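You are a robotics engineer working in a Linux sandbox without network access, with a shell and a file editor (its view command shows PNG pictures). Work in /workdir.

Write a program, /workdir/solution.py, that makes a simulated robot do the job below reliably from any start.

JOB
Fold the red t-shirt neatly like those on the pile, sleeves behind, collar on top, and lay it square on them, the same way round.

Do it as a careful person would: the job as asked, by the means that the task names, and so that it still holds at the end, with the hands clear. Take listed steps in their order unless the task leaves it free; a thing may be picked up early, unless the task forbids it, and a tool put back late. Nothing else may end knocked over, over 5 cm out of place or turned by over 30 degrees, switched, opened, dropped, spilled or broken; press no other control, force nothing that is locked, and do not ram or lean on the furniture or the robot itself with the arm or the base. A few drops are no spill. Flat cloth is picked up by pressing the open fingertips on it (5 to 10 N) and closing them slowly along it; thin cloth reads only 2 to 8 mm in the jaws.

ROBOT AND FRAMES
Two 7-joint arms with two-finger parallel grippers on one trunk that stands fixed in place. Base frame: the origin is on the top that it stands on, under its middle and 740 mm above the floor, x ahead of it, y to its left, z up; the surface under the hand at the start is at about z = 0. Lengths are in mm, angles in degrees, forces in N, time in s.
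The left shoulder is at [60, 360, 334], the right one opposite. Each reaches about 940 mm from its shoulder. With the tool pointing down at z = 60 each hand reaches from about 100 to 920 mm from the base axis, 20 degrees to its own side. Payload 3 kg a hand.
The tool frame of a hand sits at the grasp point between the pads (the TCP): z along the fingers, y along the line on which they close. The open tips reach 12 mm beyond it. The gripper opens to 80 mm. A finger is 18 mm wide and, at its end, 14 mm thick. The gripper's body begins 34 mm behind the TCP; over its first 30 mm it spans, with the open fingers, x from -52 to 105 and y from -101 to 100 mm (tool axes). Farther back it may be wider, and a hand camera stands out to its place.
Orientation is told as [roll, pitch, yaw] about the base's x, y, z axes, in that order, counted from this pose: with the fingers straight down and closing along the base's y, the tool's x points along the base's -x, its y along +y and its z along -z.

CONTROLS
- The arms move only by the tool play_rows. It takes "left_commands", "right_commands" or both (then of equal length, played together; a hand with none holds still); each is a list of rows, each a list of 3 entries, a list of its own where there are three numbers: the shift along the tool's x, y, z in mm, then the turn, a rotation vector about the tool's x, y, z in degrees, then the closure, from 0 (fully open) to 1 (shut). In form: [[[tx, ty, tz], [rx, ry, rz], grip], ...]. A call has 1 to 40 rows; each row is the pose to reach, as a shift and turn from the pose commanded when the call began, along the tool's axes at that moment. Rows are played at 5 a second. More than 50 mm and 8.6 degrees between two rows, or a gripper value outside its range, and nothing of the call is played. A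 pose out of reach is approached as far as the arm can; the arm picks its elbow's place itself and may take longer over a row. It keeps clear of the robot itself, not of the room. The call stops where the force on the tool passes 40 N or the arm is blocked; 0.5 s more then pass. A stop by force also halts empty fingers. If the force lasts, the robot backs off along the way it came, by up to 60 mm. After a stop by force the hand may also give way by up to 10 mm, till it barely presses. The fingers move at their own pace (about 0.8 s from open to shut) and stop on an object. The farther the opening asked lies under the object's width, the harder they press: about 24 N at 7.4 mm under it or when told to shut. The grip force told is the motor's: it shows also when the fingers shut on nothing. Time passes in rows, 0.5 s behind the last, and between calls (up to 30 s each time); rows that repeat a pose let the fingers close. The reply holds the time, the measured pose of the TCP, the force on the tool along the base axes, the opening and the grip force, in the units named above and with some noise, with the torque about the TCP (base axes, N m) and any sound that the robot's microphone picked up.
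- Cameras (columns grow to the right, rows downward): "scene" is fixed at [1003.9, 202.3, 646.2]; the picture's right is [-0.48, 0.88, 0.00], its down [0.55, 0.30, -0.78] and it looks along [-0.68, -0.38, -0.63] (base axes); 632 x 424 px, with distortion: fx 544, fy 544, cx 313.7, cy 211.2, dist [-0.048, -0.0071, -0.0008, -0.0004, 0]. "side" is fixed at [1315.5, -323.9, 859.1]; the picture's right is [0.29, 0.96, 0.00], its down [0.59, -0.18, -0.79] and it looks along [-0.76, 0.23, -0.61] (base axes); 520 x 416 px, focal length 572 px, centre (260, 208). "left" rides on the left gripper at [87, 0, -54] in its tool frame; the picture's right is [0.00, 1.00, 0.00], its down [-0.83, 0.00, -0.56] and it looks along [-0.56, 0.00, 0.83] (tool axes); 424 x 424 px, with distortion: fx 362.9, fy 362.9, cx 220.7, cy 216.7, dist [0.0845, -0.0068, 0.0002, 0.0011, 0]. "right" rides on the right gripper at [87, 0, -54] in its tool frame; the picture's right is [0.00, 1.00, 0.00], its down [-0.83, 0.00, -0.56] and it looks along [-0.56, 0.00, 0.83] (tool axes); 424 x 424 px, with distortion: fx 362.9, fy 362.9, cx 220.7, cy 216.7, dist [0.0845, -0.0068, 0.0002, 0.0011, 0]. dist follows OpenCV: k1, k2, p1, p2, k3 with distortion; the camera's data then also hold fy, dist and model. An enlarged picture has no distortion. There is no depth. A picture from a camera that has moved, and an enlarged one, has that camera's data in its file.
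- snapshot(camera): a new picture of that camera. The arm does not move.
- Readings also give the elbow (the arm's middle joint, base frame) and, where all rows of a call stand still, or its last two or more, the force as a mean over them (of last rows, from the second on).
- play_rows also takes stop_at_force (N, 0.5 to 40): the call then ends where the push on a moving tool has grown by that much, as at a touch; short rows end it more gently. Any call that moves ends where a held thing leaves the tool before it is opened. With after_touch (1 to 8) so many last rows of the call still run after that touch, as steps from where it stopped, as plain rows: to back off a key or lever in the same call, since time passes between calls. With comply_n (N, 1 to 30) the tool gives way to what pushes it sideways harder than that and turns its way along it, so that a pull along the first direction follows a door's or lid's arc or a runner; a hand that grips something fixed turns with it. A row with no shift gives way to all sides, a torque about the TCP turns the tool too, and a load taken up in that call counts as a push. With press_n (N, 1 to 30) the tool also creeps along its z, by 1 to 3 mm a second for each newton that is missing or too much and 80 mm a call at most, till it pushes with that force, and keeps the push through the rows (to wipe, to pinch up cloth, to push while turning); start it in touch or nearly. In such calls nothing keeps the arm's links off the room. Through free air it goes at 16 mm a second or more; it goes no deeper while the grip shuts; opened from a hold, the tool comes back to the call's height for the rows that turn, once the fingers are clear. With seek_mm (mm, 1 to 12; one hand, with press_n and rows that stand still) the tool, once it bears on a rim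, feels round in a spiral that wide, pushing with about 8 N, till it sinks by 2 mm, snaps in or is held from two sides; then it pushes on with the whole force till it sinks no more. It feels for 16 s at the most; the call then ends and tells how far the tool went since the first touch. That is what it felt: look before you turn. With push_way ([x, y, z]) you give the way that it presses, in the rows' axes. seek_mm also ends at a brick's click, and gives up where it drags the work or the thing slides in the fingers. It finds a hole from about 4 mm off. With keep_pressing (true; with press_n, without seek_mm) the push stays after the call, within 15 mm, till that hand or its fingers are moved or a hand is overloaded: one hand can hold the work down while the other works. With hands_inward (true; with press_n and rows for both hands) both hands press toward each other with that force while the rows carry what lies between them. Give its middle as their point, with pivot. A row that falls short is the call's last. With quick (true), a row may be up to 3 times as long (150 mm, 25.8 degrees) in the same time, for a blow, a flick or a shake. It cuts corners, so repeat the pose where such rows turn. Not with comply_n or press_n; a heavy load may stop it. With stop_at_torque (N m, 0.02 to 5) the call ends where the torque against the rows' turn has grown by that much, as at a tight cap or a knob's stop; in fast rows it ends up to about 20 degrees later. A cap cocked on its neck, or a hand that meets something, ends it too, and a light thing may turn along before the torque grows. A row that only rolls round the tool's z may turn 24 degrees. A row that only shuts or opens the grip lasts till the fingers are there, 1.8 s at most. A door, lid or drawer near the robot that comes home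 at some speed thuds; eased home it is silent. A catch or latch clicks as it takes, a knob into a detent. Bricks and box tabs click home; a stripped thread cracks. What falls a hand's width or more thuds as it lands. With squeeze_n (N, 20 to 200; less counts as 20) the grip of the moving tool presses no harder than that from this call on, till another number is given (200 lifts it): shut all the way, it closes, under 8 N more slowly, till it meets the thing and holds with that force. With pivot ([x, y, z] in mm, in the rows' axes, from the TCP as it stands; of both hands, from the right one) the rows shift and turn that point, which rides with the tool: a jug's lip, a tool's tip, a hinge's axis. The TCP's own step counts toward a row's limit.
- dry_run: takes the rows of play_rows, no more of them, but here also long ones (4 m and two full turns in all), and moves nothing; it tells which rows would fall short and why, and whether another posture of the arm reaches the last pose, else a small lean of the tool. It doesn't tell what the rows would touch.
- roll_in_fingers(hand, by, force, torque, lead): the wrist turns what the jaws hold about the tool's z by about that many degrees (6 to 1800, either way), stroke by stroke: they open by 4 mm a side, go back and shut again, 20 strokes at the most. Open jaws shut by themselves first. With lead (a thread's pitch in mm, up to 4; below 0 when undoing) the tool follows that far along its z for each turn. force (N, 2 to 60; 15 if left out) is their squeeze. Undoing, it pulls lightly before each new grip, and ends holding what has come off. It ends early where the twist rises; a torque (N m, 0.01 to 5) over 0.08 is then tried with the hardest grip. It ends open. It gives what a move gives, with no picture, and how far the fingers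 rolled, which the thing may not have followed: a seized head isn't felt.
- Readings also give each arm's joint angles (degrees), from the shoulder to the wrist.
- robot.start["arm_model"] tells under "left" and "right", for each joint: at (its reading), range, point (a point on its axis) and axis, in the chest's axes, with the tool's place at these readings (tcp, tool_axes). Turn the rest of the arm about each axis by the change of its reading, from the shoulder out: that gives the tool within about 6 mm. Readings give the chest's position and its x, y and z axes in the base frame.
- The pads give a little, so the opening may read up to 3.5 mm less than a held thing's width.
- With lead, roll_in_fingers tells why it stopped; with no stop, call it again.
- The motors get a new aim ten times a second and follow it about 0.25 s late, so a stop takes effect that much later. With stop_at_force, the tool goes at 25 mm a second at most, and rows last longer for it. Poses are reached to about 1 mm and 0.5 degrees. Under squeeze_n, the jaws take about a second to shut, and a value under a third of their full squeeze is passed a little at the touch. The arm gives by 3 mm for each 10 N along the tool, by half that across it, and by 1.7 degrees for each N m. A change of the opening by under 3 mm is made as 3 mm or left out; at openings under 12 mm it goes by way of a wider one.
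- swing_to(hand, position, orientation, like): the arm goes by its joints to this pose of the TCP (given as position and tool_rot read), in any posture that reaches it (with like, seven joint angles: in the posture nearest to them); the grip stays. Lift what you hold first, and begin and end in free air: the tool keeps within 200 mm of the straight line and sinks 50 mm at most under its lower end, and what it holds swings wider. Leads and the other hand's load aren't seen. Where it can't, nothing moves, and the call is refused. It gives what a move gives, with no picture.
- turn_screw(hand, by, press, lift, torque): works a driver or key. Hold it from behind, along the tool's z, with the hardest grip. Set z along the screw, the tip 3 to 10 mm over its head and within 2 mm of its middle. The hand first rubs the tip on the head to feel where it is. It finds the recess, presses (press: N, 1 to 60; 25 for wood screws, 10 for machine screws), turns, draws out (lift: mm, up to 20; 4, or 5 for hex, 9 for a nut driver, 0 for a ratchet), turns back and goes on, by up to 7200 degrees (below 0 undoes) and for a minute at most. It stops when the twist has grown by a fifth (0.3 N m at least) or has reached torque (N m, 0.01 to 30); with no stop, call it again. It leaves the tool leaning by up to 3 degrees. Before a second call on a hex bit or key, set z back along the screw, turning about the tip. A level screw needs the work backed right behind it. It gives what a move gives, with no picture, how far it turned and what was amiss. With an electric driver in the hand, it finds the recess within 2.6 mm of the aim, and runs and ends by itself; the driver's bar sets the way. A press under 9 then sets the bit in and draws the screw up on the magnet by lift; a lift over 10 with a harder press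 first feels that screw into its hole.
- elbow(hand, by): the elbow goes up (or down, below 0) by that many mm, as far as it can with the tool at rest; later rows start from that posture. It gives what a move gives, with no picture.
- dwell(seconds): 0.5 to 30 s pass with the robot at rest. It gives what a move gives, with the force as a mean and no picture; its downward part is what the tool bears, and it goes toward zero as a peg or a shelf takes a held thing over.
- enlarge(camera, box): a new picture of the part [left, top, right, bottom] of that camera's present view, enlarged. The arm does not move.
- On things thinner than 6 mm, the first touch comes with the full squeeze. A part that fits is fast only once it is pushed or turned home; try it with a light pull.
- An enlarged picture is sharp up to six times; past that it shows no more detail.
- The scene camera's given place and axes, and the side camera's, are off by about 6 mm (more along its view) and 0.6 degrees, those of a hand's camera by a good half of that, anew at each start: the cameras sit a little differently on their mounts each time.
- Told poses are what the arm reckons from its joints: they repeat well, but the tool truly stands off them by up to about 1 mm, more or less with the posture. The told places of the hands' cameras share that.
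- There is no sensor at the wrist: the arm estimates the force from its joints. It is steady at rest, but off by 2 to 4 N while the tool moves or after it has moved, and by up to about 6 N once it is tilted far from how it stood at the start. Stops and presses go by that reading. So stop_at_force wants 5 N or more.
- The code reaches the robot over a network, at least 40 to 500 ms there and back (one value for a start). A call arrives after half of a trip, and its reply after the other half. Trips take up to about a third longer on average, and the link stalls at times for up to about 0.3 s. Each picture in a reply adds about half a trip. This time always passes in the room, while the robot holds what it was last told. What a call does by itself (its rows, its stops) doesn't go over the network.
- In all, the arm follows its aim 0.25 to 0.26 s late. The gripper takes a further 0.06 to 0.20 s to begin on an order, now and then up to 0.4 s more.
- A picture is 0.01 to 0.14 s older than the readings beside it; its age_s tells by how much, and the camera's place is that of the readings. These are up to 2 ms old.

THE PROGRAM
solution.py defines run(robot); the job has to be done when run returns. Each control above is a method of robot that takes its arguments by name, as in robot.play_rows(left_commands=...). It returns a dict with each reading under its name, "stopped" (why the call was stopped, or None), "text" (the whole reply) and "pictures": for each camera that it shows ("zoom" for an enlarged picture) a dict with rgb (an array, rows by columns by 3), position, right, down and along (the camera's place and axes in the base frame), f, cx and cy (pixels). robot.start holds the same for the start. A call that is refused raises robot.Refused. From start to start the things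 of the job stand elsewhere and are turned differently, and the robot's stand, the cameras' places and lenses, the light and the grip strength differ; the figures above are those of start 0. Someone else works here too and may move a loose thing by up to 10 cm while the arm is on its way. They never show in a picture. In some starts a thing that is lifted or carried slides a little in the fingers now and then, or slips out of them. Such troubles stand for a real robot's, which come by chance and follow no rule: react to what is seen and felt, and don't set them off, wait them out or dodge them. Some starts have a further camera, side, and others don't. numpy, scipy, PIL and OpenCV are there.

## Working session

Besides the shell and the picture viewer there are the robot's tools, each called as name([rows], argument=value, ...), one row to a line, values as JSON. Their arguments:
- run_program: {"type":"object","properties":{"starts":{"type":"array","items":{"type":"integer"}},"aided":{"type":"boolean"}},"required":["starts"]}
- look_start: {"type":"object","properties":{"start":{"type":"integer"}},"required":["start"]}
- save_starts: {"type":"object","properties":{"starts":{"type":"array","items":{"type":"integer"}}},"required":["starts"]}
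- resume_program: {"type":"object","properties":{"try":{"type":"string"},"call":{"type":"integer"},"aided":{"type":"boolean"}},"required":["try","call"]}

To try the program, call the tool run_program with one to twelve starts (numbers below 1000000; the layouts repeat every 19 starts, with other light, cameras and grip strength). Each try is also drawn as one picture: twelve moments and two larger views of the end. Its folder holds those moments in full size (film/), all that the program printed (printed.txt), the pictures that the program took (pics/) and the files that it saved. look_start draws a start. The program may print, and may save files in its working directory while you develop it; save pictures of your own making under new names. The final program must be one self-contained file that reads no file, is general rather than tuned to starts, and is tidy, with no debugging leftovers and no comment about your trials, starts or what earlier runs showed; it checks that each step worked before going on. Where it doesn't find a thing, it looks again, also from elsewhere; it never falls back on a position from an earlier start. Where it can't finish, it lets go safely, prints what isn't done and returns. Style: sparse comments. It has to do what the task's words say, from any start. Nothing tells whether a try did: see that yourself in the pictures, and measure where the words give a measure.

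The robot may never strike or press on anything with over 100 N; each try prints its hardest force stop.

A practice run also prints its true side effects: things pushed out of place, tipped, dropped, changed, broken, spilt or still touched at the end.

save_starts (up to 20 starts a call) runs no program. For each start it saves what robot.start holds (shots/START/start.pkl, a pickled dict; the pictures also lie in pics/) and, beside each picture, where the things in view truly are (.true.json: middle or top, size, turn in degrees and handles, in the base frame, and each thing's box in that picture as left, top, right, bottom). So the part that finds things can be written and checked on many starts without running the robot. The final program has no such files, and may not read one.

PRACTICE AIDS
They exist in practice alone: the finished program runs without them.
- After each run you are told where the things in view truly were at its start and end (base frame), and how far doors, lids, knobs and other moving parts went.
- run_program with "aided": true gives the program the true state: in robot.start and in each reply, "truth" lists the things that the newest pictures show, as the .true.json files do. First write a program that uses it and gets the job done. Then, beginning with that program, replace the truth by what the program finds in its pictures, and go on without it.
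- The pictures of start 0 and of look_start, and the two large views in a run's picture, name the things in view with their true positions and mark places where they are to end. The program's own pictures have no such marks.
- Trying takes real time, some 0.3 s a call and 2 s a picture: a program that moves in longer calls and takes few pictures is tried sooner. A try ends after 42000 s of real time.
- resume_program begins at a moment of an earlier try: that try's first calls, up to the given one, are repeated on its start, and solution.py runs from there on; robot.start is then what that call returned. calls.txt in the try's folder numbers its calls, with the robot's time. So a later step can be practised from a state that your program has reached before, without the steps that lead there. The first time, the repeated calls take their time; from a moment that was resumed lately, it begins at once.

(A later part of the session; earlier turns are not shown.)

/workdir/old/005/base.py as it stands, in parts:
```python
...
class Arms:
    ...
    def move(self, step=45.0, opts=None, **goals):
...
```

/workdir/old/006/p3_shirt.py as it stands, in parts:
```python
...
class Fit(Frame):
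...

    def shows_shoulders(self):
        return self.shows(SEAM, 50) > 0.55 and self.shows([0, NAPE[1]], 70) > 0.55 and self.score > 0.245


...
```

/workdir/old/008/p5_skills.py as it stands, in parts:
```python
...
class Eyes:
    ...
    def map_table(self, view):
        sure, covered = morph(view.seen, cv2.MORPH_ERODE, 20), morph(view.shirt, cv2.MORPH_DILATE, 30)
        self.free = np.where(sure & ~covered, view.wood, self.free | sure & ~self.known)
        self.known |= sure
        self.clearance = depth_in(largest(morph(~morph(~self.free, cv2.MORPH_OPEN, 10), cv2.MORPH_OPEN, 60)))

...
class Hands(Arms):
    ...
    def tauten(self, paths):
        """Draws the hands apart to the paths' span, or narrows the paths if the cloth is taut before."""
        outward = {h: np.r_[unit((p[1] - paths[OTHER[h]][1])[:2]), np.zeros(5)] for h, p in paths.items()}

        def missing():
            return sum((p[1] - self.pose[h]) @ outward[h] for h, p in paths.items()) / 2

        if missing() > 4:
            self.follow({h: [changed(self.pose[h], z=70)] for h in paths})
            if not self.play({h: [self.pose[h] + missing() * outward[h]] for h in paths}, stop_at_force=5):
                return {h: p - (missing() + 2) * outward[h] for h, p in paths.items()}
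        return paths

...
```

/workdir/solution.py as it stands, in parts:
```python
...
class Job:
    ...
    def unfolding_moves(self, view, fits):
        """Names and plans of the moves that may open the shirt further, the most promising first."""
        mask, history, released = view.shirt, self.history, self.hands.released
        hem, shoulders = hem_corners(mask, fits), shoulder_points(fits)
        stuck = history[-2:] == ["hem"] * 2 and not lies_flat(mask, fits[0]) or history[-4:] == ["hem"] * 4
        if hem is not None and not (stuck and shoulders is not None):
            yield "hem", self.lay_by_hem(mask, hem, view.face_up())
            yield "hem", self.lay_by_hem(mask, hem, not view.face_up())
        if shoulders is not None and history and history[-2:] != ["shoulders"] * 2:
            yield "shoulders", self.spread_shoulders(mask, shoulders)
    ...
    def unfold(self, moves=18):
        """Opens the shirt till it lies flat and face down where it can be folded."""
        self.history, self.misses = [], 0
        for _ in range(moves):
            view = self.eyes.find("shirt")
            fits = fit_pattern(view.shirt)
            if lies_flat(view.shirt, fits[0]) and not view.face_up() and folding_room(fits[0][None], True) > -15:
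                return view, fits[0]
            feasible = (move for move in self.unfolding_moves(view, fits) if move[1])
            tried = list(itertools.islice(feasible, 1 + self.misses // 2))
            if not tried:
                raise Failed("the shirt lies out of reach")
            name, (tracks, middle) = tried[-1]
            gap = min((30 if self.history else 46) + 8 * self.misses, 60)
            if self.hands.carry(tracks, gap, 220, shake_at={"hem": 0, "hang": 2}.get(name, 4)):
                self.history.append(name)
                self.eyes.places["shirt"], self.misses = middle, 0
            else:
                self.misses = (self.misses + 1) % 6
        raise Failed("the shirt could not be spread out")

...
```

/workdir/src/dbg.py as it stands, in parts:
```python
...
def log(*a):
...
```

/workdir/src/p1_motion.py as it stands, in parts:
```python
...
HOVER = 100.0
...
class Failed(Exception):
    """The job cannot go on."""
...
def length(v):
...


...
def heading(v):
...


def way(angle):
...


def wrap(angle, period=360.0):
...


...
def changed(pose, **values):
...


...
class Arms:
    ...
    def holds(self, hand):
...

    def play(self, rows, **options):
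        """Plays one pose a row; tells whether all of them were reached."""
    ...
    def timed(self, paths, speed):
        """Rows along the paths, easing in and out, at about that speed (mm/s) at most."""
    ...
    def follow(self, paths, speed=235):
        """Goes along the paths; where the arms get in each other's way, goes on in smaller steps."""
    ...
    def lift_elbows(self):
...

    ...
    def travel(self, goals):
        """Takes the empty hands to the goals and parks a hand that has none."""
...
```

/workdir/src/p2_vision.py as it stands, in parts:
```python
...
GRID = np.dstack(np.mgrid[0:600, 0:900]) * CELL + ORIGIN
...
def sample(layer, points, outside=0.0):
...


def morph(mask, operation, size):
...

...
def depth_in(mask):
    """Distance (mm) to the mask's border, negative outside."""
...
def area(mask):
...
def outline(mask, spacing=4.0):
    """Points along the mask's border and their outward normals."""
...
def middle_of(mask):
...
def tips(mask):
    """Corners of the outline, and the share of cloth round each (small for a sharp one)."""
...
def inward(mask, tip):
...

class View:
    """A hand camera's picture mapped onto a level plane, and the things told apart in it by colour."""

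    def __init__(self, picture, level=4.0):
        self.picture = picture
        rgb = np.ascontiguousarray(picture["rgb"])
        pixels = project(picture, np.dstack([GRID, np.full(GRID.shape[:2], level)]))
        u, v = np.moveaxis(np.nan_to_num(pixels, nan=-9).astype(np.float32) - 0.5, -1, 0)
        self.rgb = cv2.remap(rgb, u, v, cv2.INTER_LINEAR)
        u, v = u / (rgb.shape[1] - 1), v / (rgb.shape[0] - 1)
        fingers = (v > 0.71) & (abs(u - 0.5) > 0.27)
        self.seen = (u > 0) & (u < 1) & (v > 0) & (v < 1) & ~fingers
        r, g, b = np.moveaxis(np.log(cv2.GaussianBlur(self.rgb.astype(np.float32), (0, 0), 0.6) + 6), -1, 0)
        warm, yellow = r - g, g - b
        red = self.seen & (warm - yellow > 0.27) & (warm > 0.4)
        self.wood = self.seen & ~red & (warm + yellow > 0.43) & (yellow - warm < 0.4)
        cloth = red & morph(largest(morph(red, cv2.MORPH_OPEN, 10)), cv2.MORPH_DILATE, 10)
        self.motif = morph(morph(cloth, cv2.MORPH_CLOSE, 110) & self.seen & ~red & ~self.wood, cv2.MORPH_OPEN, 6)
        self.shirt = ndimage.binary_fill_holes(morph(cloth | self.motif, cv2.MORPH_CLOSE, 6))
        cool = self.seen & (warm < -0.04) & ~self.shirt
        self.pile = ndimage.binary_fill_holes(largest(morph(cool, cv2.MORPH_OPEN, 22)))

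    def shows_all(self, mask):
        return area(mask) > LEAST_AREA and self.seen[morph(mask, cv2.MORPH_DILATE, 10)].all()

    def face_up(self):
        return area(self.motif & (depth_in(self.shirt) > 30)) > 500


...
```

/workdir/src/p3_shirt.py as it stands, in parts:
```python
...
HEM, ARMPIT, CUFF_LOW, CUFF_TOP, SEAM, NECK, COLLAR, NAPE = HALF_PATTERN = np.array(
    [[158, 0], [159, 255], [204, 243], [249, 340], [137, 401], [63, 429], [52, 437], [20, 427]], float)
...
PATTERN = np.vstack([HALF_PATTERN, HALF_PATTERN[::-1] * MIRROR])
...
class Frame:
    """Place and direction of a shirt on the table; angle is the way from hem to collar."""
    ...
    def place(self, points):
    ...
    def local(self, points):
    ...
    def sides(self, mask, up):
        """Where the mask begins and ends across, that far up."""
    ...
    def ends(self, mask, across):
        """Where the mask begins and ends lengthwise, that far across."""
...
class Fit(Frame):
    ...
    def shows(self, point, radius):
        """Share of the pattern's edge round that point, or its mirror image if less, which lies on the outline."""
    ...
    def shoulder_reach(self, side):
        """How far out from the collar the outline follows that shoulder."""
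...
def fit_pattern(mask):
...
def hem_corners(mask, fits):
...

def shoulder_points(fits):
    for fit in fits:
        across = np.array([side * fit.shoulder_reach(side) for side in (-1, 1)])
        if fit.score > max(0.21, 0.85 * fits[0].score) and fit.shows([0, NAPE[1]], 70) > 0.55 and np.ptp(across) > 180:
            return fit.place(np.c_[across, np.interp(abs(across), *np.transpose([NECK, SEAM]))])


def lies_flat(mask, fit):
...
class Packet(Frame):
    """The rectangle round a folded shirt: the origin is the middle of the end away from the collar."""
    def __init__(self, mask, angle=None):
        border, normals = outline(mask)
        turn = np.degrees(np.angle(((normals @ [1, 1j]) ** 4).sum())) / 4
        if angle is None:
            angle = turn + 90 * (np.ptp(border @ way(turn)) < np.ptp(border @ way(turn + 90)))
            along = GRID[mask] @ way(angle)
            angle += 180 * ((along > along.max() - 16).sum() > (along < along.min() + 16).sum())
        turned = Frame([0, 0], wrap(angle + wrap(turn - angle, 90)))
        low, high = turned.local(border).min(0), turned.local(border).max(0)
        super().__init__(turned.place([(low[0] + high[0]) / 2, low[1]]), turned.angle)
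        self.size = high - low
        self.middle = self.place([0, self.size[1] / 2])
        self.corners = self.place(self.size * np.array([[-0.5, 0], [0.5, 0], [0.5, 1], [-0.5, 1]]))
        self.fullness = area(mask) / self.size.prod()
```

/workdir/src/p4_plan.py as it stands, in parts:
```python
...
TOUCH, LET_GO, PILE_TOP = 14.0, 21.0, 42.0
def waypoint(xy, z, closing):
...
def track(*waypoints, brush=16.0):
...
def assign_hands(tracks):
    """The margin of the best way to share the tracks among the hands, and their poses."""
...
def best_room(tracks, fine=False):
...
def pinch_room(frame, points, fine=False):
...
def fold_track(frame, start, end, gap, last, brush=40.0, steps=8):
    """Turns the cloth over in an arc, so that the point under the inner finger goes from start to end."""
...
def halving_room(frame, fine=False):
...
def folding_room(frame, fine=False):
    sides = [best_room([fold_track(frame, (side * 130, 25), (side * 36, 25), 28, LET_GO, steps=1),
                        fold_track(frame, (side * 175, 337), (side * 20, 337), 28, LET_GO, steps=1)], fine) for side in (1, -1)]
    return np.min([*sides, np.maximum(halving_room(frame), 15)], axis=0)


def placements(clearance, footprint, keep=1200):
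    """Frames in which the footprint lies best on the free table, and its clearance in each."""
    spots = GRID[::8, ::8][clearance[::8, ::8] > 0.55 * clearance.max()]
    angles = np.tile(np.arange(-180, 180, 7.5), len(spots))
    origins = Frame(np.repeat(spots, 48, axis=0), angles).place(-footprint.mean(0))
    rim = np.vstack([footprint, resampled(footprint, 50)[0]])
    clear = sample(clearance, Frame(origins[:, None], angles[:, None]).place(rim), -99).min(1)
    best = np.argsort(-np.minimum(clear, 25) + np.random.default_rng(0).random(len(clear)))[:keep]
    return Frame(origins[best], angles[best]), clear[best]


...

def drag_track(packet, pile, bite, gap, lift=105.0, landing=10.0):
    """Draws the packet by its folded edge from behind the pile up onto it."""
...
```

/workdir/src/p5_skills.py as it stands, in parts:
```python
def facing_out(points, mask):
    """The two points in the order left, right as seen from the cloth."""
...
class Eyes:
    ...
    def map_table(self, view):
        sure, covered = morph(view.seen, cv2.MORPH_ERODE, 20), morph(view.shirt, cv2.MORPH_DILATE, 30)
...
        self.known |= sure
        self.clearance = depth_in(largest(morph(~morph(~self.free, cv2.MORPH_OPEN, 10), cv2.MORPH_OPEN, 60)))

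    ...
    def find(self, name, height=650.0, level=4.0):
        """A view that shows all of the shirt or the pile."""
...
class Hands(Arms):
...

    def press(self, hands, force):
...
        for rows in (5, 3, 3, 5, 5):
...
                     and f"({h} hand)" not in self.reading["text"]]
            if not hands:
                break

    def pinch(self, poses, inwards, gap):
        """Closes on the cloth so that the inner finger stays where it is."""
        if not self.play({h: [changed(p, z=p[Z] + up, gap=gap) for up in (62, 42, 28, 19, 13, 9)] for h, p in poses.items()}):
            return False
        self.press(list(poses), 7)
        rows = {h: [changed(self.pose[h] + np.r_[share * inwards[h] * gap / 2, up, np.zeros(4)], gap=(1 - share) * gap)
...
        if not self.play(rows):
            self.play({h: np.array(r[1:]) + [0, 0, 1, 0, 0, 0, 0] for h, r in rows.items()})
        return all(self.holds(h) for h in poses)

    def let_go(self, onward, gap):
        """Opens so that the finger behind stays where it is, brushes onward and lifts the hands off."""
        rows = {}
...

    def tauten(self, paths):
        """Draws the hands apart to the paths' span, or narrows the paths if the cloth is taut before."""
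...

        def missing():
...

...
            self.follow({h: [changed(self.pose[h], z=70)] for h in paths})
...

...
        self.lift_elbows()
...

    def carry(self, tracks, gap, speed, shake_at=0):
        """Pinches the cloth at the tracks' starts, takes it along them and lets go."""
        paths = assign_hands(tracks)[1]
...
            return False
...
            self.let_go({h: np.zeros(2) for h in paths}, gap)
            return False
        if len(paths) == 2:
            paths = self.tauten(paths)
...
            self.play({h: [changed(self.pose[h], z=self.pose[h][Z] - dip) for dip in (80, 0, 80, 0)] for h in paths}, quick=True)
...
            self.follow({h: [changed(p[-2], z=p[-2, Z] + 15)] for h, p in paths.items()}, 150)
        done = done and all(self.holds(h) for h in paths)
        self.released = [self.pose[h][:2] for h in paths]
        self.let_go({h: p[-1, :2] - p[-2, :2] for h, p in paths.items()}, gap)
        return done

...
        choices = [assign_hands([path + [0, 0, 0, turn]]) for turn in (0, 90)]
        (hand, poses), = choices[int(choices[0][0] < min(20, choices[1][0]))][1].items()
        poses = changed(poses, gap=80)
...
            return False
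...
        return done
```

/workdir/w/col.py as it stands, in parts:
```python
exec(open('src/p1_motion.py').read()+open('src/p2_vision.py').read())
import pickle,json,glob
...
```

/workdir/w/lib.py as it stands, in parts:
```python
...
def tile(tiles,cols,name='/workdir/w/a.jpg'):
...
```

```bash
cd /workdir; python - <<'E'
f='src/p5_skills.py'; s=open(f).read()
s=s.replace('''        self.free = np.where(sure & ~covered, view.wood, self.free | sure & ~self.known)
''','''        bare = view.wood & ~morph(view.pile, cv2.MORPH_DILATE, 24)
        self.free = np.where(sure & ~covered, bare, self.free | sure & ~self.known)
''')
a=s.index('    def press(self'); b=s.index('    def let_go(')
s=s[:a]+'''    def press(self, hands, force):
        """Lowers the hands from just above the cloth till they push with that force."""
        idle = {h: np.clip(self.reading[h + "_ft_force"][Z], 0, 3) for h in hands}
        for rows in (5, 3, 3, 5, 5):
            before = {h: self.pose[h][Z] for h in hands}
            self.play({h: [self.pose[h]] * rows for h in hands}, press_n=float(force + max(idle[h] for h in hands)))
            pushes = {h: (self.reading[h + "_ft_force"][Z] - idle[h]) / force for h in hands}
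            hands = [h for h in hands if pushes[h] < (0.62 if before[h] - self.pose[h][Z] > 0.6 else 0.4)
                     and f"({h} hand)" not in self.reading["text"]]
            if not hands:
                break

    def pinch(self, poses, inwards, gap):
        """Closes on the cloth so that the inner finger stays where it is."""
        if not self.play({h: [changed(p, z=p[Z] + up, gap=gap) for up in (62, 42, 28, 19, 13, 9)] for h, p in poses.items()}):
            return False
        self.press(list(poses), 7)
        rows = {h: [changed(self.pose[h] + np.r_[share * inwards[h] * gap / 2, up, np.zeros(4)], gap=(1 - share) * gap)
                    for share, up in ((0.25, 0), (0.5, 0), (0.75, 0.3), (1, 0.8), (1.2, 2.5), (1.3, 6))] for h in poses}
        if not self.play(rows):
            self.play({h: np.array(r[1:]) + [0, 0, 1, 0, 0, 0, 0] for h, r in rows.items()})
        return all(self.holds(h) for h in poses)

'''+s[b:]
a=s.index('    def carry(self')
s=s[:a]+'''    def approach(self, poses, gap):
        arrived = self.travel({h: changed(p, z=p[Z] + HOVER - TOUCH, gap=gap) for h, p in poses.items()})
        self.lift_elbows()
        return arrived

    def carry(self, tracks, gap, speed, shake_at=0):
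        """Pinches the cloth at the tracks' starts, takes it along them and lets go."""
        paths = assign_hands(tracks)[1]
        starts = {h: p[0] for h, p in paths.items()}
        if not self.approach(starts, gap):
            return False
        if not self.pinch(starts, {h: way(t[0, 3]) for h, t in zip(paths, tracks)}, gap):
            self.let_go({h: np.zeros(2) for h in paths}, gap)
            return False
        if len(paths) == 2:
            paths = self.tauten(paths)
        done = not shake_at or self.follow({h: p[1:shake_at + 1] for h, p in paths.items()})
        if done and shake_at:
            self.play({h: [changed(self.pose[h], z=self.pose[h][Z] - dip) for dip in (80, 0, 80, 0)] for h in paths}, quick=True)
        done = self.follow({h: p[shake_at + 1:-1] for h, p in paths.items()}, speed) and done
        if any(self.holds(h) and self.pose[h][Z] > p[-1, Z] + 60 for h, p in paths.items()):
            self.follow({h: [changed(p[-2], z=p[-2, Z] + 15)] for h, p in paths.items()}, 150)
        done = done and all(self.holds(h) for h in paths)
        self.released = [self.pose[h][:2] for h in paths]
        self.let_go({h: p[-1, :2] - p[-2, :2] for h, p in paths.items()}, gap)
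        return done

    def slide(self, path, force):
        """Presses the open fingertips on folded cloth and slides it along."""
        choices = [assign_hands([path + [0, 0, 0, turn]]) for turn in (0, 90)]
        (hand, poses), = choices[int(choices[0][0] < min(20, choices[1][0]))][1].items()
        poses = changed(poses, gap=80)
        if not (self.approach({hand: poses[0]}, 80) and self.follow({hand: [changed(poses[0], z=poses[0, Z] + 21)]}, 90)):
            return False
        self.press([hand], force)
        done = self.play(self.timed({hand: changed(poses[1:], z=self.pose[hand][Z])}, 110), press_n=force)
        self.follow({hand: [changed(self.pose[hand], z=self.pose[hand][Z] + HOVER - TOUCH)]})
        return done
'''
s=s.replace("if missing() > 4:","if missing() > 6:")
open(f,'w').write(s)
E
cat > w/t21.py <<'E'
exec(open('/workdir/w/lib.py').read())
for d in sorted(glob.glob('runs/008_*'))+sorted(glob.glob('runs/01[012]_*')):
    L=open(d+'/log.txt').read().split('\n'); k=None
    for l in L:
        if l.startswith('== look'): k=int(l.split()[2])
        if l.startswith('   measured'):
            o=pickle.load(open(f'{d}/o{k:02d}.pkl','rb')); v=View(o['pic'],o['level']); ang=float(l.split(']')[1].split()[0]); p=Packet(v.shirt,ang)
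            S=abs(np.array([p.sides(v.shirt,y*p.size[1]) for y in np.linspace(.1,.85,12)]))
            E=np.array([p.ends(v.shirt,x*p.size[0]) for x in np.linspace(-.38,.38,9)])
            m=v.motif&(depth_in(v.shirt)>4)
            print(d[5:],k,o['level'],p.size.round(),round(p.fullness,2),'stick',(S.max(0)-np.median(S,0)).round(),'ptp',np.ptp(S,axis=0).round(),'fold',np.ptp(E[:,0]).round(),'top',(E[:,1]-p.size[1]).round().astype(int).tolist(),'print',area(m),p.local(middle_of(m)).round() if m.any() else '', 'neck',p.local(np.array(o['truth']['neck'])).round(),o['truth']['top_z'])
E
python w/t21.py
```

```text
008_start0 13 12.0 [184. 229.] 0.92 stick [1. 1.] ptp [4. 4.] fold 9.0 top [-11, -11, -1, -7, -14, -14, -8, -4, -12] print 2656.0 [ 5. 45.] neck [  3. 218.] 44.0
008_start0 15 12.0 [185. 228.] 0.91 stick [1. 2.] ptp [2. 8.] fold 9.0 top [-13, -11, 0, -7, -12, -11, -8, -3, -12] print 2540.0 [ 6. 46.] neck [  5. 218.] 37.0
008_start0 17 54 [182. 218.] 0.91 stick [4. 4.] ptp [8. 5.] fold 7.0 top [-12, -9, -4, -4, -13, -14, -5, -3, -10] print 1924.0 [ 6. 40.] neck [ 16. 208.] 83.0
008_start0 18 54 [185. 221.] 0.91 stick [3. 1.] ptp [8. 3.] fold 7.0 top [-13, -8, -4, -6, -11, -13, -6, -4, -12] print 2132.0 [ 5. 42.] neck [ 18. 211.] 76.0
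008_start1 18 12.0 [192. 223.] 0.9 stick [4. 2.] ptp [6. 8.] fold 11.0 top [-9, 1, -11, -15, -17, -12, -1, -8, -12] print 2440.0 [10. 37.] neck [ -2. 208.] 40.0
008_start1 20 12.0 [185. 222.] 0.91 stick [3. 1.] ptp [ 7. 10.] fold 8.0 top [-10, -3, -9, -12, -13, -8, 0, -9, -14] print 2244.0 [ 4. 44.] neck [ -1. 214.] 39.0
008_start1 22 54 [194. 218.] 0.86 stick [3. 7.] ptp [10. 10.] fold 19.0 top [-13, -9, -13, -14, -14, -10, 0, -7, -11] print 716.0 [ 1. 40.] neck [ -2. 208.] 82.0
008_start10 15 8 [222. 434.] 0.9 stick [5. 7.] ptp [13. 19.] fold 9.0 top [-14, -3, -9, -11, -9, -2, -10, -21, -29] print 0.0  neck [-20. 424.] 34.0
008_start10 16 12.0 [252. 201.] 0.86 stick [ 1. 27.] ptp [ 2. 31.] fold 11.0 top [-2, -3, -4, -4, -5, -6, -5, -3, 0] print 2628.0 [-13.  34.] neck [  8. 168.] 48.0
008_start10 18 12.0 [240. 216.] 0.79 stick [ 2. 27.] ptp [ 4. 34.] fold 11.0 top [-23, -15, -6, -3, -20, -26, -25, -21, -23] print 2428.0 [-20.  33.] neck [  7. 188.] 47.0
008_start10 20 54 [226. 223.] 0.77 stick [ 5. 31.] ptp [18. 37.] fold 19.0 top [-23, -18, -11, 1, -11, -9, -8, -22, -33] print 2192.0 [-24.  31.] neck [ 13. 206.] 79.0
008_start10 21 54 [231. 214.] 0.79 stick [ 2. 25.] ptp [ 9. 32.] fold 12.0 top [-23, -17, -7, -3, -15, -9, -8, -18, -22] print 2188.0 [-22.  30.] neck [ 12. 203.] 80.0
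008_start11 14 8 [198. 418.] 0.78 stick [ 7. 22.] ptp [13. 44.] fold 39.0 top [-20, 0, -10, -15, -16, -15, -10, -20, -33] print 0.0  neck [-12. 407.] 48.0
008_start11 15 12.0 [190. 235.] 0.88 stick [2. 7.] ptp [ 4. 14.] fold 8.0 top [-5, -10, -13, -14, -11, -4, -2, -13, -22] print 0.0  neck [-23. 223.] 48.0
008_start11 16 12.0 [197. 238.] 0.89 stick [4. 5.] ptp [15. 12.] fold 6.0 top [-19, -8, 0, -7, -8, -10, -10, -5, -5] print 2692.0 [-5. 74.] neck [ 13. 230.] 40.0
008_start11 18 12.0 [199. 238.] 0.87 stick [5. 3.] ptp [22. 12.] fold 8.0 top [-15, -11, -7, -13, -13, -13, -11, -1, -5] print 2416.0 [-9. 78.] neck [ 13. 217.] 39.0
008_start11 20 54 [201. 227.] 0.87 stick [5. 5.] ptp [16. 14.] fold 11.0 top [-16, -10, -3, -11, -13, -15, -12, 0, -4] print 2600.0 [-6. 75.] neck [ 13. 220.] 75.0
008_start3 14 8 [257. 385.] 0.64 stick [35. 38.] ptp [110.  50.] fold 182.0 top [-19, -22, -23, -16, -6, -9, -14, -21, -217] print 0.0  neck [-43. 367.] 54.0
008_start3 16 12.0 [230. 296.] 0.76 stick [10. 26.] ptp [70. 39.] fold 45.0 top [-18, -9, -14, -15, -11, -2, -10, -18, -24] print 0.0  neck [-27. 285.] 62.0
008_start3 17 12.0 [232. 293.] 0.76 stick [24.  7.] ptp [32. 56.] fold 25.0 top [-36, -20, -8, -5, -3, -1, -12, -49, -56] print 0.0  neck [27. 11.] 55.0
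008_start3 20 12.0 [251. 352.] 0.67 stick [41. 17.] ptp [60. 78.] fold 261.0 top [-10, -10, -1, -2, -5, -10, -24, -91, -102] print 0.0  neck [37.  8.] 53.0
008_start3 22 12.0 [255. 356.] 0.64 stick [52. 19.] ptp [68. 78.] fold 267.0 top [-12, -9, -1, -2, -3, -7, -28, -85, -98] print 0.0  neck [44.  8.] 52.0
008_start3 24 12.0 [252. 362.] 0.64 stick [50. 18.] ptp [68. 73.] fold 274.0 top [-12, -8, -2, -2, -3, -8, -13, -88, -101] print 0.0  neck [45.  7.] 50.0
008_start3 27 54 [202. 400.] 0.78 stick [ 2. 16.] ptp [ 9. 41.] fold 60.0 top [-7, -7, -3, -1, -5, -9, -16, -28, -126] print 0.0  neck [8. 8.] 80.0
008_start4 14 12.0 [203. 220.] 0.88 stick [7. 4.] ptp [11. 10.] fold 9.0 top [-18, -10, 0, -11, -13, -13, -12, -1, -7] print 2196.0 [ 0. 40.] neck [ 10. 206.] 46.0
008_start4 16 12.0 [200. 220.] 0.88 stick [10.  1.] ptp [11.  9.] fold 7.0 top [-18, -7, 1, -10, -12, -13, -10, 0, -5] print 2000.0 [ 2. 42.] neck [ 11. 210.] 47.0
008_start4 18 12.0 [198. 219.] 0.89 stick [10.  2.] ptp [11.  7.] fold 6.0 top [-18, -8, 0, -10, -12, -12, -10, -1, -7] print 1896.0 [ 7. 45.] neck [ 11. 209.] 47.0
008_start4 20 54 [193. 218.] 0.89 stick [8. 2.] ptp [9. 7.] fold 8.0 top [-16, -11, 0, -6, -11, -12, -11, -6, -11] print 1364.0 [ 3. 39.] neck [ 14. 206.] 87.0
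008_start4 21 54 [193. 218.] 0.89 stick [7. 3.] ptp [11.  7.] fold 5.0 top [-17, -12, 1, -7, -14, -12, -11, -4, -8] print 1324.0 [ 3. 42.] neck [ 13. 207.] 83.0
008_start5 12 8 [400. 202.] 0.79 stick [10. 14.] ptp [40. 54.] fold 29.0 top [0, -3, -8, -16, -23, -27, -27, -23, -22] print 0.0  neck [-192.  102.] 46.0
008_start5 14 12.0 [411. 191.] 0.85 stick [11. 12.] ptp [18. 38.] fold 16.0 top [-2, 0, -2, -5, -8, -11, -12, -16, -22] print 0.0  neck [-196.   83.] 38.0
008_start5 16 12.0 [410. 191.] 0.83 stick [ 6. 12.] ptp [36. 17.] fold 17.0 top [-20, -21, -24, -21, -19, -24, -21, -9, -1] print 0.0  neck [195. 112.] 35.0
008_start5 18 12.0 [374. 209.] 0.76 stick [ 7. 15.] ptp [74. 20.] fold 27.0 top [-24, -26, -29, -41, -43, -39, -33, -15, -5] print 0.0  neck [181. 134.] 37.0
008_start5 20 12.0 [351. 225.] 0.74 stick [ 5. 10.] ptp [109.  32.] fold 20.0 top [-48, -48, -50, -54, -58, -60, -40, -18, -4] print 0.0  neck [172. 158.] 39.0
008_start5 22 12.0 [344. 248.] 0.68 stick [10. 14.] ptp [128.  73.] fold 41.0 top [-71, -70, -71, -74, -80, -82, -29, -7, -7] print 0.0  neck [165. 189.] 46.0
008_start5 23 54 [281. 232.] 0.73 stick [13.  7.] ptp [57. 57.] fold 47.0 top [-18, -18, -24, -32, -42, -50, -40, -21, -7] print 356.0 [-38. 158.] neck [150. 168.] 90.0
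008_start6 13 8 [182. 437.] 0.9 stick [3. 4.] ptp [14.  9.] fold 14.0 top [-15, -10, -15, -16, -16, -13, -4, -4, -13] print 0.0  neck [ -7. 424.] 32.0
008_start6 14 12.0 [177. 219.] 0.91 stick [1. 4.] ptp [5. 8.] fold 7.0 top [-3, 0, -11, -17, -20, -19, -14, -3, -10] print 2664.0 [ 2. 44.] neck [  1. 205.] 41.0
008_start6 16 12.0 [180. 224.] 0.9 stick [3. 2.] ptp [9. 7.] fold 7.0 top [-6, -2, -8, -15, -17, -15, -14, -6, -12] print 2264.0 [ 3. 41.] neck [  4. 211.] 36.0
008_start6 18 54 [178. 218.] 0.91 stick [6. 2.] ptp [7. 4.] fold 8.0 top [-6, 1, -9, -13, -14, -12, -9, -1, -10] print 1580.0 [ 2. 33.] neck [  3. 207.] 76.0
008_start6 19 54 [178. 216.] 0.93 stick [2. 3.] ptp [7. 3.] fold 6.0 top [-6, -2, -8, -10, -10, -10, -8, 2, -7] print 1416.0 [ 4. 34.] neck [  5. 209.] 77.0
008_start7 15 12.0 [197. 224.] 0.9 stick [3. 5.] ptp [ 5. 11.] fold 6.0 top [-15, 1, -7, -10, -10, -9, -5, -6, -17] print 0.0  neck [ -8. 215.] 41.0
008_start7 16 12.0 [209. 230.] 0.89 stick [6. 7.] ptp [12. 15.] fold 11.0 top [-8, -6, -8, -10, -11, -11, -4, -2, -2] print 2860.0 [-1. 62.] neck [  3. 220.] 42.0
008_start7 18 12.0 [206. 242.] 0.89 stick [5. 5.] ptp [10. 14.] fold 12.0 top [-13, -4, -5, -10, -11, -10, -6, -4, -17] print 2560.0 [ 1. 58.] neck [  2. 234.] 41.0
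008_start7 20 54 [211. 229.] 0.87 stick [ 3. 11.] ptp [16. 25.] fold 17.0 top [-5, -1, -8, -8, -9, -7, -4, -3, -4] print 2432.0 [-2. 60.] neck [ -2. 226.] 81.0
010_start0 1 54 [190. 227.] 0.89 stick [6. 3.] ptp [11.  9.] fold 8.0 top [-16, -12, -1, -6, -9, -12, -8, -5, -10] print 2144.0 [ 5. 42.] neck [ 13. 220.] 80.0
011_start0 1 54 [191. 227.] 0.89 stick [5. 3.] ptp [11.  8.] fold 8.0 top [-16, -13, -1, -6, -9, -11, -8, -3, -11] print 2160.0 [ 6. 42.] neck [ 14. 220.] 79.0
012_start0 1 54 [191. 227.] 0.89 stick [6. 4.] ptp [11.  8.] fold 8.0 top [-17, -11, 0, -4, -9, -12, -8, -5, -11] print 2180.0 [ 6. 42.] neck [ 15. 220.] 80.0
```

```bash
cd /workdir; cat > w/t22.py <<'E'
exec(open('/workdir/w/lib.py').read())
np.set_printoptions(linewidth=200)
A=np.arange(-180,180,15.)
print('ang      ',A.astype(int))
def sides_room(frame,fine):
    return np.min([best_room([fold_track(frame, (side * 130, 25), (side * 36, 25), 28, LET_GO, steps=1),
                        fold_track(frame, (side * 175, 337), (side * 20, 337), 28, LET_GO, steps=1)], fine) for side in (1, -1)],0)
for m in ([450,0],[450,-100],[400,0],[350,-115],[320,-80],[300,-50]):
    F=Frame(Frame(np.tile(m,(len(A),1)),A).place([0,-218]),A)
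    print(m,'half ',halving_room(F,True).round().astype(int))
    print(m,'halfc',halving_room(F).round().astype(int))
    print(m,'sides',sides_room(F,True).round().astype(int))
E
python w/t22.py; grep -h 'carry half' -A9 runs/007_*/log.txt runs/008_*/log.txt | grep -E 'carry half|!!' | cut -c1-200
```

```text
ang       [-180 -165 -150 -135 -120 -105  -90  -75  -60  -45  -30  -15    0   15   30   45   60   75   90  105  120  135  150  165]
[450, 0] half  [ 30  17  20   4   2 -13 -23   3   3  13  -2   7   8   7  -2  13   1  -3 -23 -10   2   4  20  17]
[450, 0] halfc [ 30  17  20   2 -11 -27 -38 -32 -18   3 -13  -1   8  -1 -13   3 -18 -32 -38 -27 -11   2  20  17]
[450, 0] sides [28 28 32 34 36 27 34 32 21 34 32 31 33 31 32 34 21 32 34 27 36 34 32 28]
[450, -100] half  [  2 -12  -4   2   2 -22 -20 -11  -8  -4  17  13 -18 -31 -27  -2   3 -26 -29 -28 -50 -55 -19  11]
[450, -100] halfc [ -7 -29  -6 -10 -27 -37 -43 -22 -16 -10  14   2 -36 -37 -44 -16 -28 -41 -43 -36 -58 -62 -35   5]
[450, -100] sides [ 29  19  18  26  33   7  -9   2  27  33  32  31  33  33  20   6 -19 -26   0  23  35  33  32  32]
[400, 0] half  [ 18  12   7  15  13   2 -22 -17   3   1 -18  -3  -4  -3 -18   1   3   3 -22   3  13  15   7  12]
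[400, 0] halfc [  9  10   4   6 -10 -26 -38 -32 -14 -31 -36 -22  -4 -22 -36 -31 -14 -32 -38 -26 -10   6   4  10]
[400, 0] sides [33 31 32 34 29 20  2  4 20 31 26 29 33 29 26 31 20  4  2 20 29 34 32 31]
[350, -115] half  [ -54  -78  -73  -43  -27   -7  -28  -11   18    7  -32  -10  -44 -100  -75  -67  -61  -42  -29  -29  -14    4   13  -12]
[350, -115] halfc [ -54  -78  -73  -44  -39  -32  -43  -28    9   -1  -33  -19  -45 -100  -83  -72  -69  -60  -44  -44  -22   -3    2  -18]
[350, -115] sides [  21   23   23   15   -9  -60  -94  -95  -63   -6   12  -25  -20   -1  -12    6  -90 -116 -100  -53    7   11  -31  -12]
[320, -80] half  [-34 -68 -77 -57 -30 -15 -33 -23  -9 -21 -52 -14 -65 -73 -98 -93 -79 -49 -34 -22  11  15  -6   1]
[320, -80] halfc [-36 -68 -77 -57 -37 -29 -62 -38 -13 -35 -63 -23 -74 -75 -98 -93 -87 -50 -43 -40   5   3 -18  -6]
[320, -80] sides [  13   21   20   12  -11  -36  -79  -96  -37    7  -13  -14  -19  -10  -31  -13  -66 -106 -110  -75  -20   22   -6  -17]
[300, -50] half  [-15 -49 -67 -57 -23 -19 -48 -28 -15 -48 -54 -22 -31 -56 -96 -66 -61 -36 -30 -31   1  -3 -32 -15]
[300, -50] halfc [-29 -49 -67 -57 -42 -28 -68 -44 -43 -61 -60 -37 -46 -58 -96 -86 -71 -62 -62 -43  -3 -14 -41 -22]
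[300, -50] sides [   9   19   15  -10  -18  -15  -57  -84  -79  -20  -18  -13  -19  -23  -21  -33  -39  -86 -104  -81  -32    3    1  -16]
>> carry half 14 {'l': [[638, 27, 14, -91, -8], [239, 31, 33, -91, -10]], 'r': [[622, -111, 14, 89, -8], [251, -107, 33, 89, 3]]}
>> carry half 24 {'l': [[588, 216, 14, -65, -8], [241, 48, 33, -65, -8]], 'r': [[650, 87, 14, 115, -8], [302, -83, 33, 115, -8]]}
>> carry half 16 {'r': [[151, 19, 14, 40, -8], [351, -302, 33, 32, 10]], 'l': [[318, 101, 14, -149, -8], [501, -194, 33, -149, -7]]}
>> carry half 38 {'r': [[682, 45, 14, 115, -8], [391, -95, 33, 115, -8]], 'l': [[585, 164, 14, -65, -8], [363, 55, 33, -65, -8]]}
>> carry half 24 {'r': [[512, 94, 14, 131, -8], [441, -53, 33, 131, -8]], 'l': [[432, 199, 14, -49, -8], [349, 43, 33, -49, -8]]}
 #101 carry n9 R3404 t274.0 l[380, 107] z80.5 w1.8 F0 r[463, -2] z76.0 w3.2 F-0 !!['left hand out of reach, approached as far as the arm can: row 5 (row 5: the arm would meet the other arm; short by 1
 !! carry failed
>> carry half 24 {'r': [[508, 91, 14, 131, -8], [448, -46, 33, 131, -8]], 'l': [[428, 196, 14, -49, -8], [357, 49, 33, -49, -8]]}
 !! carry failed
>> carry half 21 {'r': [[222, -51, 14, 81, -7], [610, -108, 33, 81, -8]], 'l': [[252, 102, 14, -99, 4], [627, 47, 33, -99, -8]]}
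>> carry half 38 {'r': [[388, -149, 14, 79, 0], [569, -191, 33, 79, 0]], 'l': [[447, 191, 14, -101, 0], [646, 146, 33, -101, 0]]}
 #106 carry n10 R2963 t249.1 l[489, 183] z64.1 w3.4 F-1 r[426, -158] z59.3 w0.0 F1 !!['stopped in row 3 (right hand): the held thing left the tool; the commanded pose is now the measured one']
 !! carry failed
>> carry half 38 {'r': [[373, -146, 14, 79, 0], [579, -193, 33, 79, 0]], 'l': [[432, 194, 14, -101, 0], [656, 144, 33, -101, 0]]}
 !! carry failed
>> carry half 24 {'r': [[258, -81, 14, 94, -7], [642, -46, 33, 94, -8]], 'l': [[246, 55, 14, -86, -8], [634, 91, 33, -86, -8]]}
>> carry half 18 {'l': [[251, 29, 14, -98, -8], [628, -24, 33, -98, -8]], 'r': [[235, -102, 14, 82, -10], [607, -154, 33, 82, -8]]}
 #103 pinch n6 R2775 t272.1 l[251, 30] z49.7 w31.3 F0 r[234, -103] z41.3 w29.9 F2 !!['left hand out of reach, approached as far as the arm can: row 3 (row 3: the arm would meet the other arm; short by
 !! carry failed
>> carry half 19 {'l': [[256, 28, 14, -98, -8], [619, -23, 33, -98, -8]], 'r': [[240, -103, 14, 82, -10], [597, -153, 33, 82, -8]]}
```

```bash
cd /workdir; python - <<'E'
f='src/p3_shirt.py'; s=open(f).read()
s=s.replace('''        self.fullness = area(mask) / self.size.prod()''','''        self.mask, self.fullness = mask, area(mask) / self.size.prod()

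    def bulge(self):
        """How far anything sticks out at a side."""
        halves = abs(np.array([self.sides(self.mask, up) for up in np.linspace(0.1, 0.85, 14) * self.size[1]]))
        return (halves.max(0) - np.median(halves, axis=0)).max()

    def shows_collar(self):
        """Whether the top end has the collar's notch in its middle."""
        left, middle, right = ([self.ends(self.mask, x + step)[1] for step in range(-20, 21, 8)] for x in (-48, 0, 48))
        return min(max(left), max(right)) > min(middle) + 2.5''')
s=s.replace('''def shoulder_points(fits):
    for fit in fits:
        across = np.array([side * fit.shoulder_reach(side) for side in (-1, 1)])
        if fit.score > max(0.21, 0.85 * fits[0].score) and fit.shows([0, NAPE[1]], 70) > 0.55 and np.ptp(across) > 180:
            return fit.place(np.c_[across, np.interp(abs(across), *np.transpose([NECK, SEAM]))])
''','''def shoulder_points(mask, fits):
    for fit in fits:
        across = np.array([side * fit.shoulder_reach(side) for side in (-1, 1)])
        points = np.c_[across, np.interp(abs(across), *np.transpose([NECK, SEAM]))]
        if (fit.score > max(0.21, 0.85 * fits[0].score) and fit.shows([0, NAPE[1]], 70) > 0.55 and np.ptp(across) > 180
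                and sample(mask, fit.place(points - [0, 20])).all()):
            return fit.place(points)
''')
open(f,'w').write(s)

f='src/p2_vision.py'; s=open(f).read()
s=s.replace('''class View:''','''def well_inside(mask, points, depth=14.0):
    """The nearest points that lie that deep in the mask."""
    cells = GRID[depth_in(mask) >= depth]
    return cells[cKDTree(cells).query(points)[1]] if len(cells) else points


class View:''')
open(f,'w').write(s)

f='src/p4_plan.py'; s=open(f).read()
s=s.replace('''    return np.min([*sides, np.maximum(halving_room(frame), 15)], axis=0)''','''    return np.min([*sides, halving_room(frame, fine) + (10 if fine else 22)], axis=0)''')
s=s.replace("keep=1200","keep=2400")
a=s.index('def drag_track(')
s=s[:a]+'''def drag_track(packet, pile, bite, gap):
    """Draws the packet by its folded edge from behind the pile onto it, so high that it hardly rubs on the pile's edge."""
    angle = packet.angle + wrap(pile.angle - packet.angle)
    ramp = [(pile.size[1] + ahead, z) for ahead, z in ((63, 105), (8, 130), (-77, 165), (-127, 150))]
    landing = ((pile.size[1] - packet.size[1]) / 2 + bite - 5, PILE_TOP + 33)
    return track(waypoint(packet.place([0, bite - gap / 2]), TOUCH + 3, packet.angle), waypoint(packet.place([0, bite + 5]), 75, packet.angle),
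                 *(waypoint(pile.place([0, up]), z, angle) for up, z in ramp + [landing]))
'''
open(f,'w').write(s)
E
cat > src/p6_job.py <<'E'


class Spreader:
    """Opens the crumpled shirt by lifting it and laying it out, again and again."""

    def __init__(self, eyes, hands):
        self.eyes, self.hands = eyes, hands
        self.history, self.misses = [], 0

    def choose(self, footprint, makers, afterwards):
        """The best of the makers' tracks that lays the footprint on the free table, and its middle there; or None."""
        def rate(make, frames, clear, later, fine):
            tracks = make(frames)
            reach = best_room(tracks, fine)
            rooms = np.minimum([reach, later, clear], 25)
            if not fine:
                rooms[:2] = np.maximum(rooms[:2], 15 + 0.25 * rooms[:2])
            effort = abs(tracks[0][:, -1, 3] - tracks[0][:, 0, 3]) / 30
            return rooms.min(0) + 0.3 * rooms.mean(0) - effort - 1000 * (fine & (rooms.min(0) < -7))

        frames, clear = placements(self.eyes.clearance, footprint)
        later = afterwards(frames)
        options = []
        for make in makers:
            few = np.argsort(-rate(make, frames, clear, later, False))[:80]
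            scores = rate(make, frames[few], clear[few], afterwards(frames[few], fine=True), True)
            frame = frames[few[scores.argmax()]]
            options.append((scores.max(), make(frame), frame.place(footprint.mean(0))))
        score, *plan = max(options, key=lambda option: option[0])
        return plan if score > -500 else None

    def on_table(self, points):
        return sample(self.eyes.clearance, points, -99).min() > 5

    def hang(self, point, closing, drop, level=0.0):
        for run, turns in itertools.product((drop, drop - 70, drop - 140), ((0,), (45, -45, 90))):
            footprint = np.array([[0, 40], [100, -160], [90, 90 - run], [0, -run], [-90, 90 - run], [-100, -160]], float)
            makers = [functools.partial(hang_tracks, point=point, closing=closing + wrap(turn + 50 * self.misses, 180),
                                        drop=drop, run=run, level=level) for turn in turns]
            plan = self.choose(footprint, makers, functools.partial(pinch_room, points=np.array([[0, 0], [0, -run]])))
            if plan:
                return plan

    def hang_by_tip(self, mask, tip):
        inside = inward(mask, tip)
        point = well_inside(mask, tip + (20 + 5 * self.misses + 8 * (not self.history)) * inside, 11)
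        return self.on_table(point) and self.hang(point, heading(inside), 510 if self.history else 450)

    def take_off_pile(self, mask):
        pile = self.eyes.pile
        point = well_inside(mask, pile.place([0, 0.7 * pile.size[1]]), 25)
        return sample(depth_in(pile.mask), point) > 25 and self.hang(point, pile.angle + 180, 450, PILE_TOP + 10)

    def spread(self, points, drop, foot, stretch=0.0):
        """Hangs the cloth from two points and lays it out anywhere."""
        half = (length(points[1] - points[0]) + stretch) / 2 + 10
        for run in drop + 40 * (foot > 150) - np.array([0, 60, 120]):
            footprint = np.array([[half, 40], [foot, -run], [-foot, -run], [-half, 40]])
            makers = [functools.partial(spread_tracks, points=points, drop=drop, run=run, flip=flip, stretch=stretch) for flip in (0, 1)]
            edges = 0.9 * footprint[[[0, 1], [2, 3]] if foot < 150 else [[1, 2]], :]
            plan = self.on_table(points) and self.choose(
                footprint, makers, lambda frame, fine=False: np.min([pinch_room(frame, edge, fine) for edge in edges], axis=0))
            if plan:
                return plan

    def spread_tips(self, mask, pair, drop, foot):
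        points = well_inside(mask, [tip + (22 + 5 * self.misses) * inward(mask, tip) for tip in pair], 11)
        return self.spread(facing_out(points, mask), drop, foot)

    def grips(self, mask, fits):
        """Where to pinch the hem and the shoulders, if they show, and how far to stretch them; the better one first."""
        hem, shoulders, grips = hem_corners(mask, fits), shoulder_points(mask, fits), {}
        if hem is not None:
            left, right = facing_out(hem, mask)
            edge, half = Frame((left + right) / 2, heading(right - left) - 90), length(right - left) / 2 - 17
            points = well_inside(mask, edge.place([[x, edge.ends(mask, x)[0] + 16 + 4 * self.misses] for x in (half, -half)]))
            grips["hem"] = points, np.clip(2 * (HEM[0] - 20 - half), 0, 45)
        if shoulders is not None and (self.history or fits[0].score > 0.4):
            left, right = points = facing_out(shoulders, mask)
            grips["shoulders"] = well_inside(mask, points + (20 + 4 * self.misses) * way(heading(right - left) - 90)), 0
            if length(right - left) > 230 and (self.history[-1:] == ["hem"] or lies_flat(mask, fits[0])):
                grips = dict(reversed(grips.items()))
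        return {name: grip for name, grip in grips.items() if self.on_table(grip[0])
                and self.history[-3:] != [name] * 3 and (len(grips) == 1 or self.history[-2:] != [name] * 2)}

    def lay_flat(self, name, points, stretch, flip, short):
        """Holds the shirt by its hem or its shoulders and lays it where it can be folded."""
        held, turn, drop, run = (30, 180, 402, 452 - short) if name == "hem" else (372, 0, 385, 425 - short)
        footprint = Frame([0, 0], 90 + turn).place(np.clip(PATTERN, [-195, 0], [195, 999]) - [0, held])
        footprint[:, 1] = np.maximum(footprint[:, 1] + 12 * (abs(footprint[:, 1] - 30) < 5), -run)
        make = functools.partial(spread_tracks, points=points, drop=drop, run=run, flip=flip, stretch=stretch)
        return self.choose(footprint, [make], lambda frame, fine=False: folding_room(
            Frame(Frame(frame.origin, frame.angle + turn).place([0, -held]), frame.angle + turn), fine))

    def corner_pairs(self, mask, corners, fullness):
        """Pairs of corners that may bound an edge of the shirt, other than the edge held last."""
        first, second = self.hands.released
        away = abs((corners - first) @ way(heading(second - first) + 90))
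        border, pairs = outline(mask)[0], []
        for i, j in itertools.combinations(range(len(corners)), 2):
            span, depth = length(corners[i] - corners[j]), max(away[i], away[j])
            if 230 < span < 540 and depth > 0.75 * away.max():
                beside = (border - corners[i]) @ way(heading(corners[j] - corners[i]) + 90)
                slack = min(beside.max(), -beside.min()) + max(0, 300 - span)
                pairs.append((400 * (fullness[i] + fullness[j]) + 0.4 * slack - 0.3 * depth, i, j))
        return [corners[[i, j]] for _, i, j in sorted(pairs)[:3]]

    def moves(self, view, fits):
        """Names and plans of the moves that may open the shirt further, the most promising first."""
        mask, history = view.shirt, self.history
        grips = self.grips(mask, fits)
        for (short, face_down), name in itertools.product(((0, True), (25, True), (0, False), (50, True)), grips):
            if face_down or not (view.face_up() and lies_flat(mask, fits[0])):
                yield name, self.lay_flat(name, *grips[name], view.face_up() == face_down, short)
        for name, (points, stretch) in grips.items():
            yield name, self.spread(points, 395, 160, stretch)
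        corners, fullness = tips(mask)
        held = [corners[length(corners - point).argmin()] for point in self.hands.released if history]
        if len(held) == 2 and history[-2:] != ["corners"] * 2:
            for pair in self.corner_pairs(mask, corners, fullness):
                yield "corners", self.spread_tips(mask, pair, 400, 160)
        if len(held) == 1 and history != ["hang"]:
            far = corners[length(corners - held[0]).argmax()]
            if length(far - held[0]) > 400:
                yield "ends", self.spread_tips(mask, [held[0], far], 340, 110)
        yield "hang", self.take_off_pile(mask)
        start = held[-1] if held else middle_of(view.motif if area(view.motif) > 300 else mask)
        for i in np.argsort(150 * fullness - length(corners - start)):
            yield "hang", self.hang_by_tip(mask, corners[i])

    def spread_out(self, limit=24):
        """Works till the shirt lies flat and face down where it can be folded."""
        for _ in range(limit):
            view = self.eyes.find("shirt")
            fits = fit_pattern(view.shirt)
            if lies_flat(view.shirt, fits[0]) and not view.face_up() and folding_room(fits[0][None], True) > -15:
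                return view, fits[0]
            feasible = (move for move in self.moves(view, fits) if move[1])
            tried = list(itertools.islice(feasible, 1 + self.misses // 2))
            if not tried:
                raise Failed("the shirt lies out of reach")
            name, (tracks, middle) = tried[-1]
            gap = min((30 if self.history else 46) + 8 * self.misses, 60)
            if self.hands.carry(tracks, gap, 220, shake_at={"hem": 0, "hang": 2}.get(name, 4)):
                self.history.append(name)
                self.eyes.places["shirt"], self.misses = middle, 0
            else:
                self.misses = (self.misses + 1) % 6
        raise Failed("the shirt could not be spread out")
E
```

```text
(no output)
```

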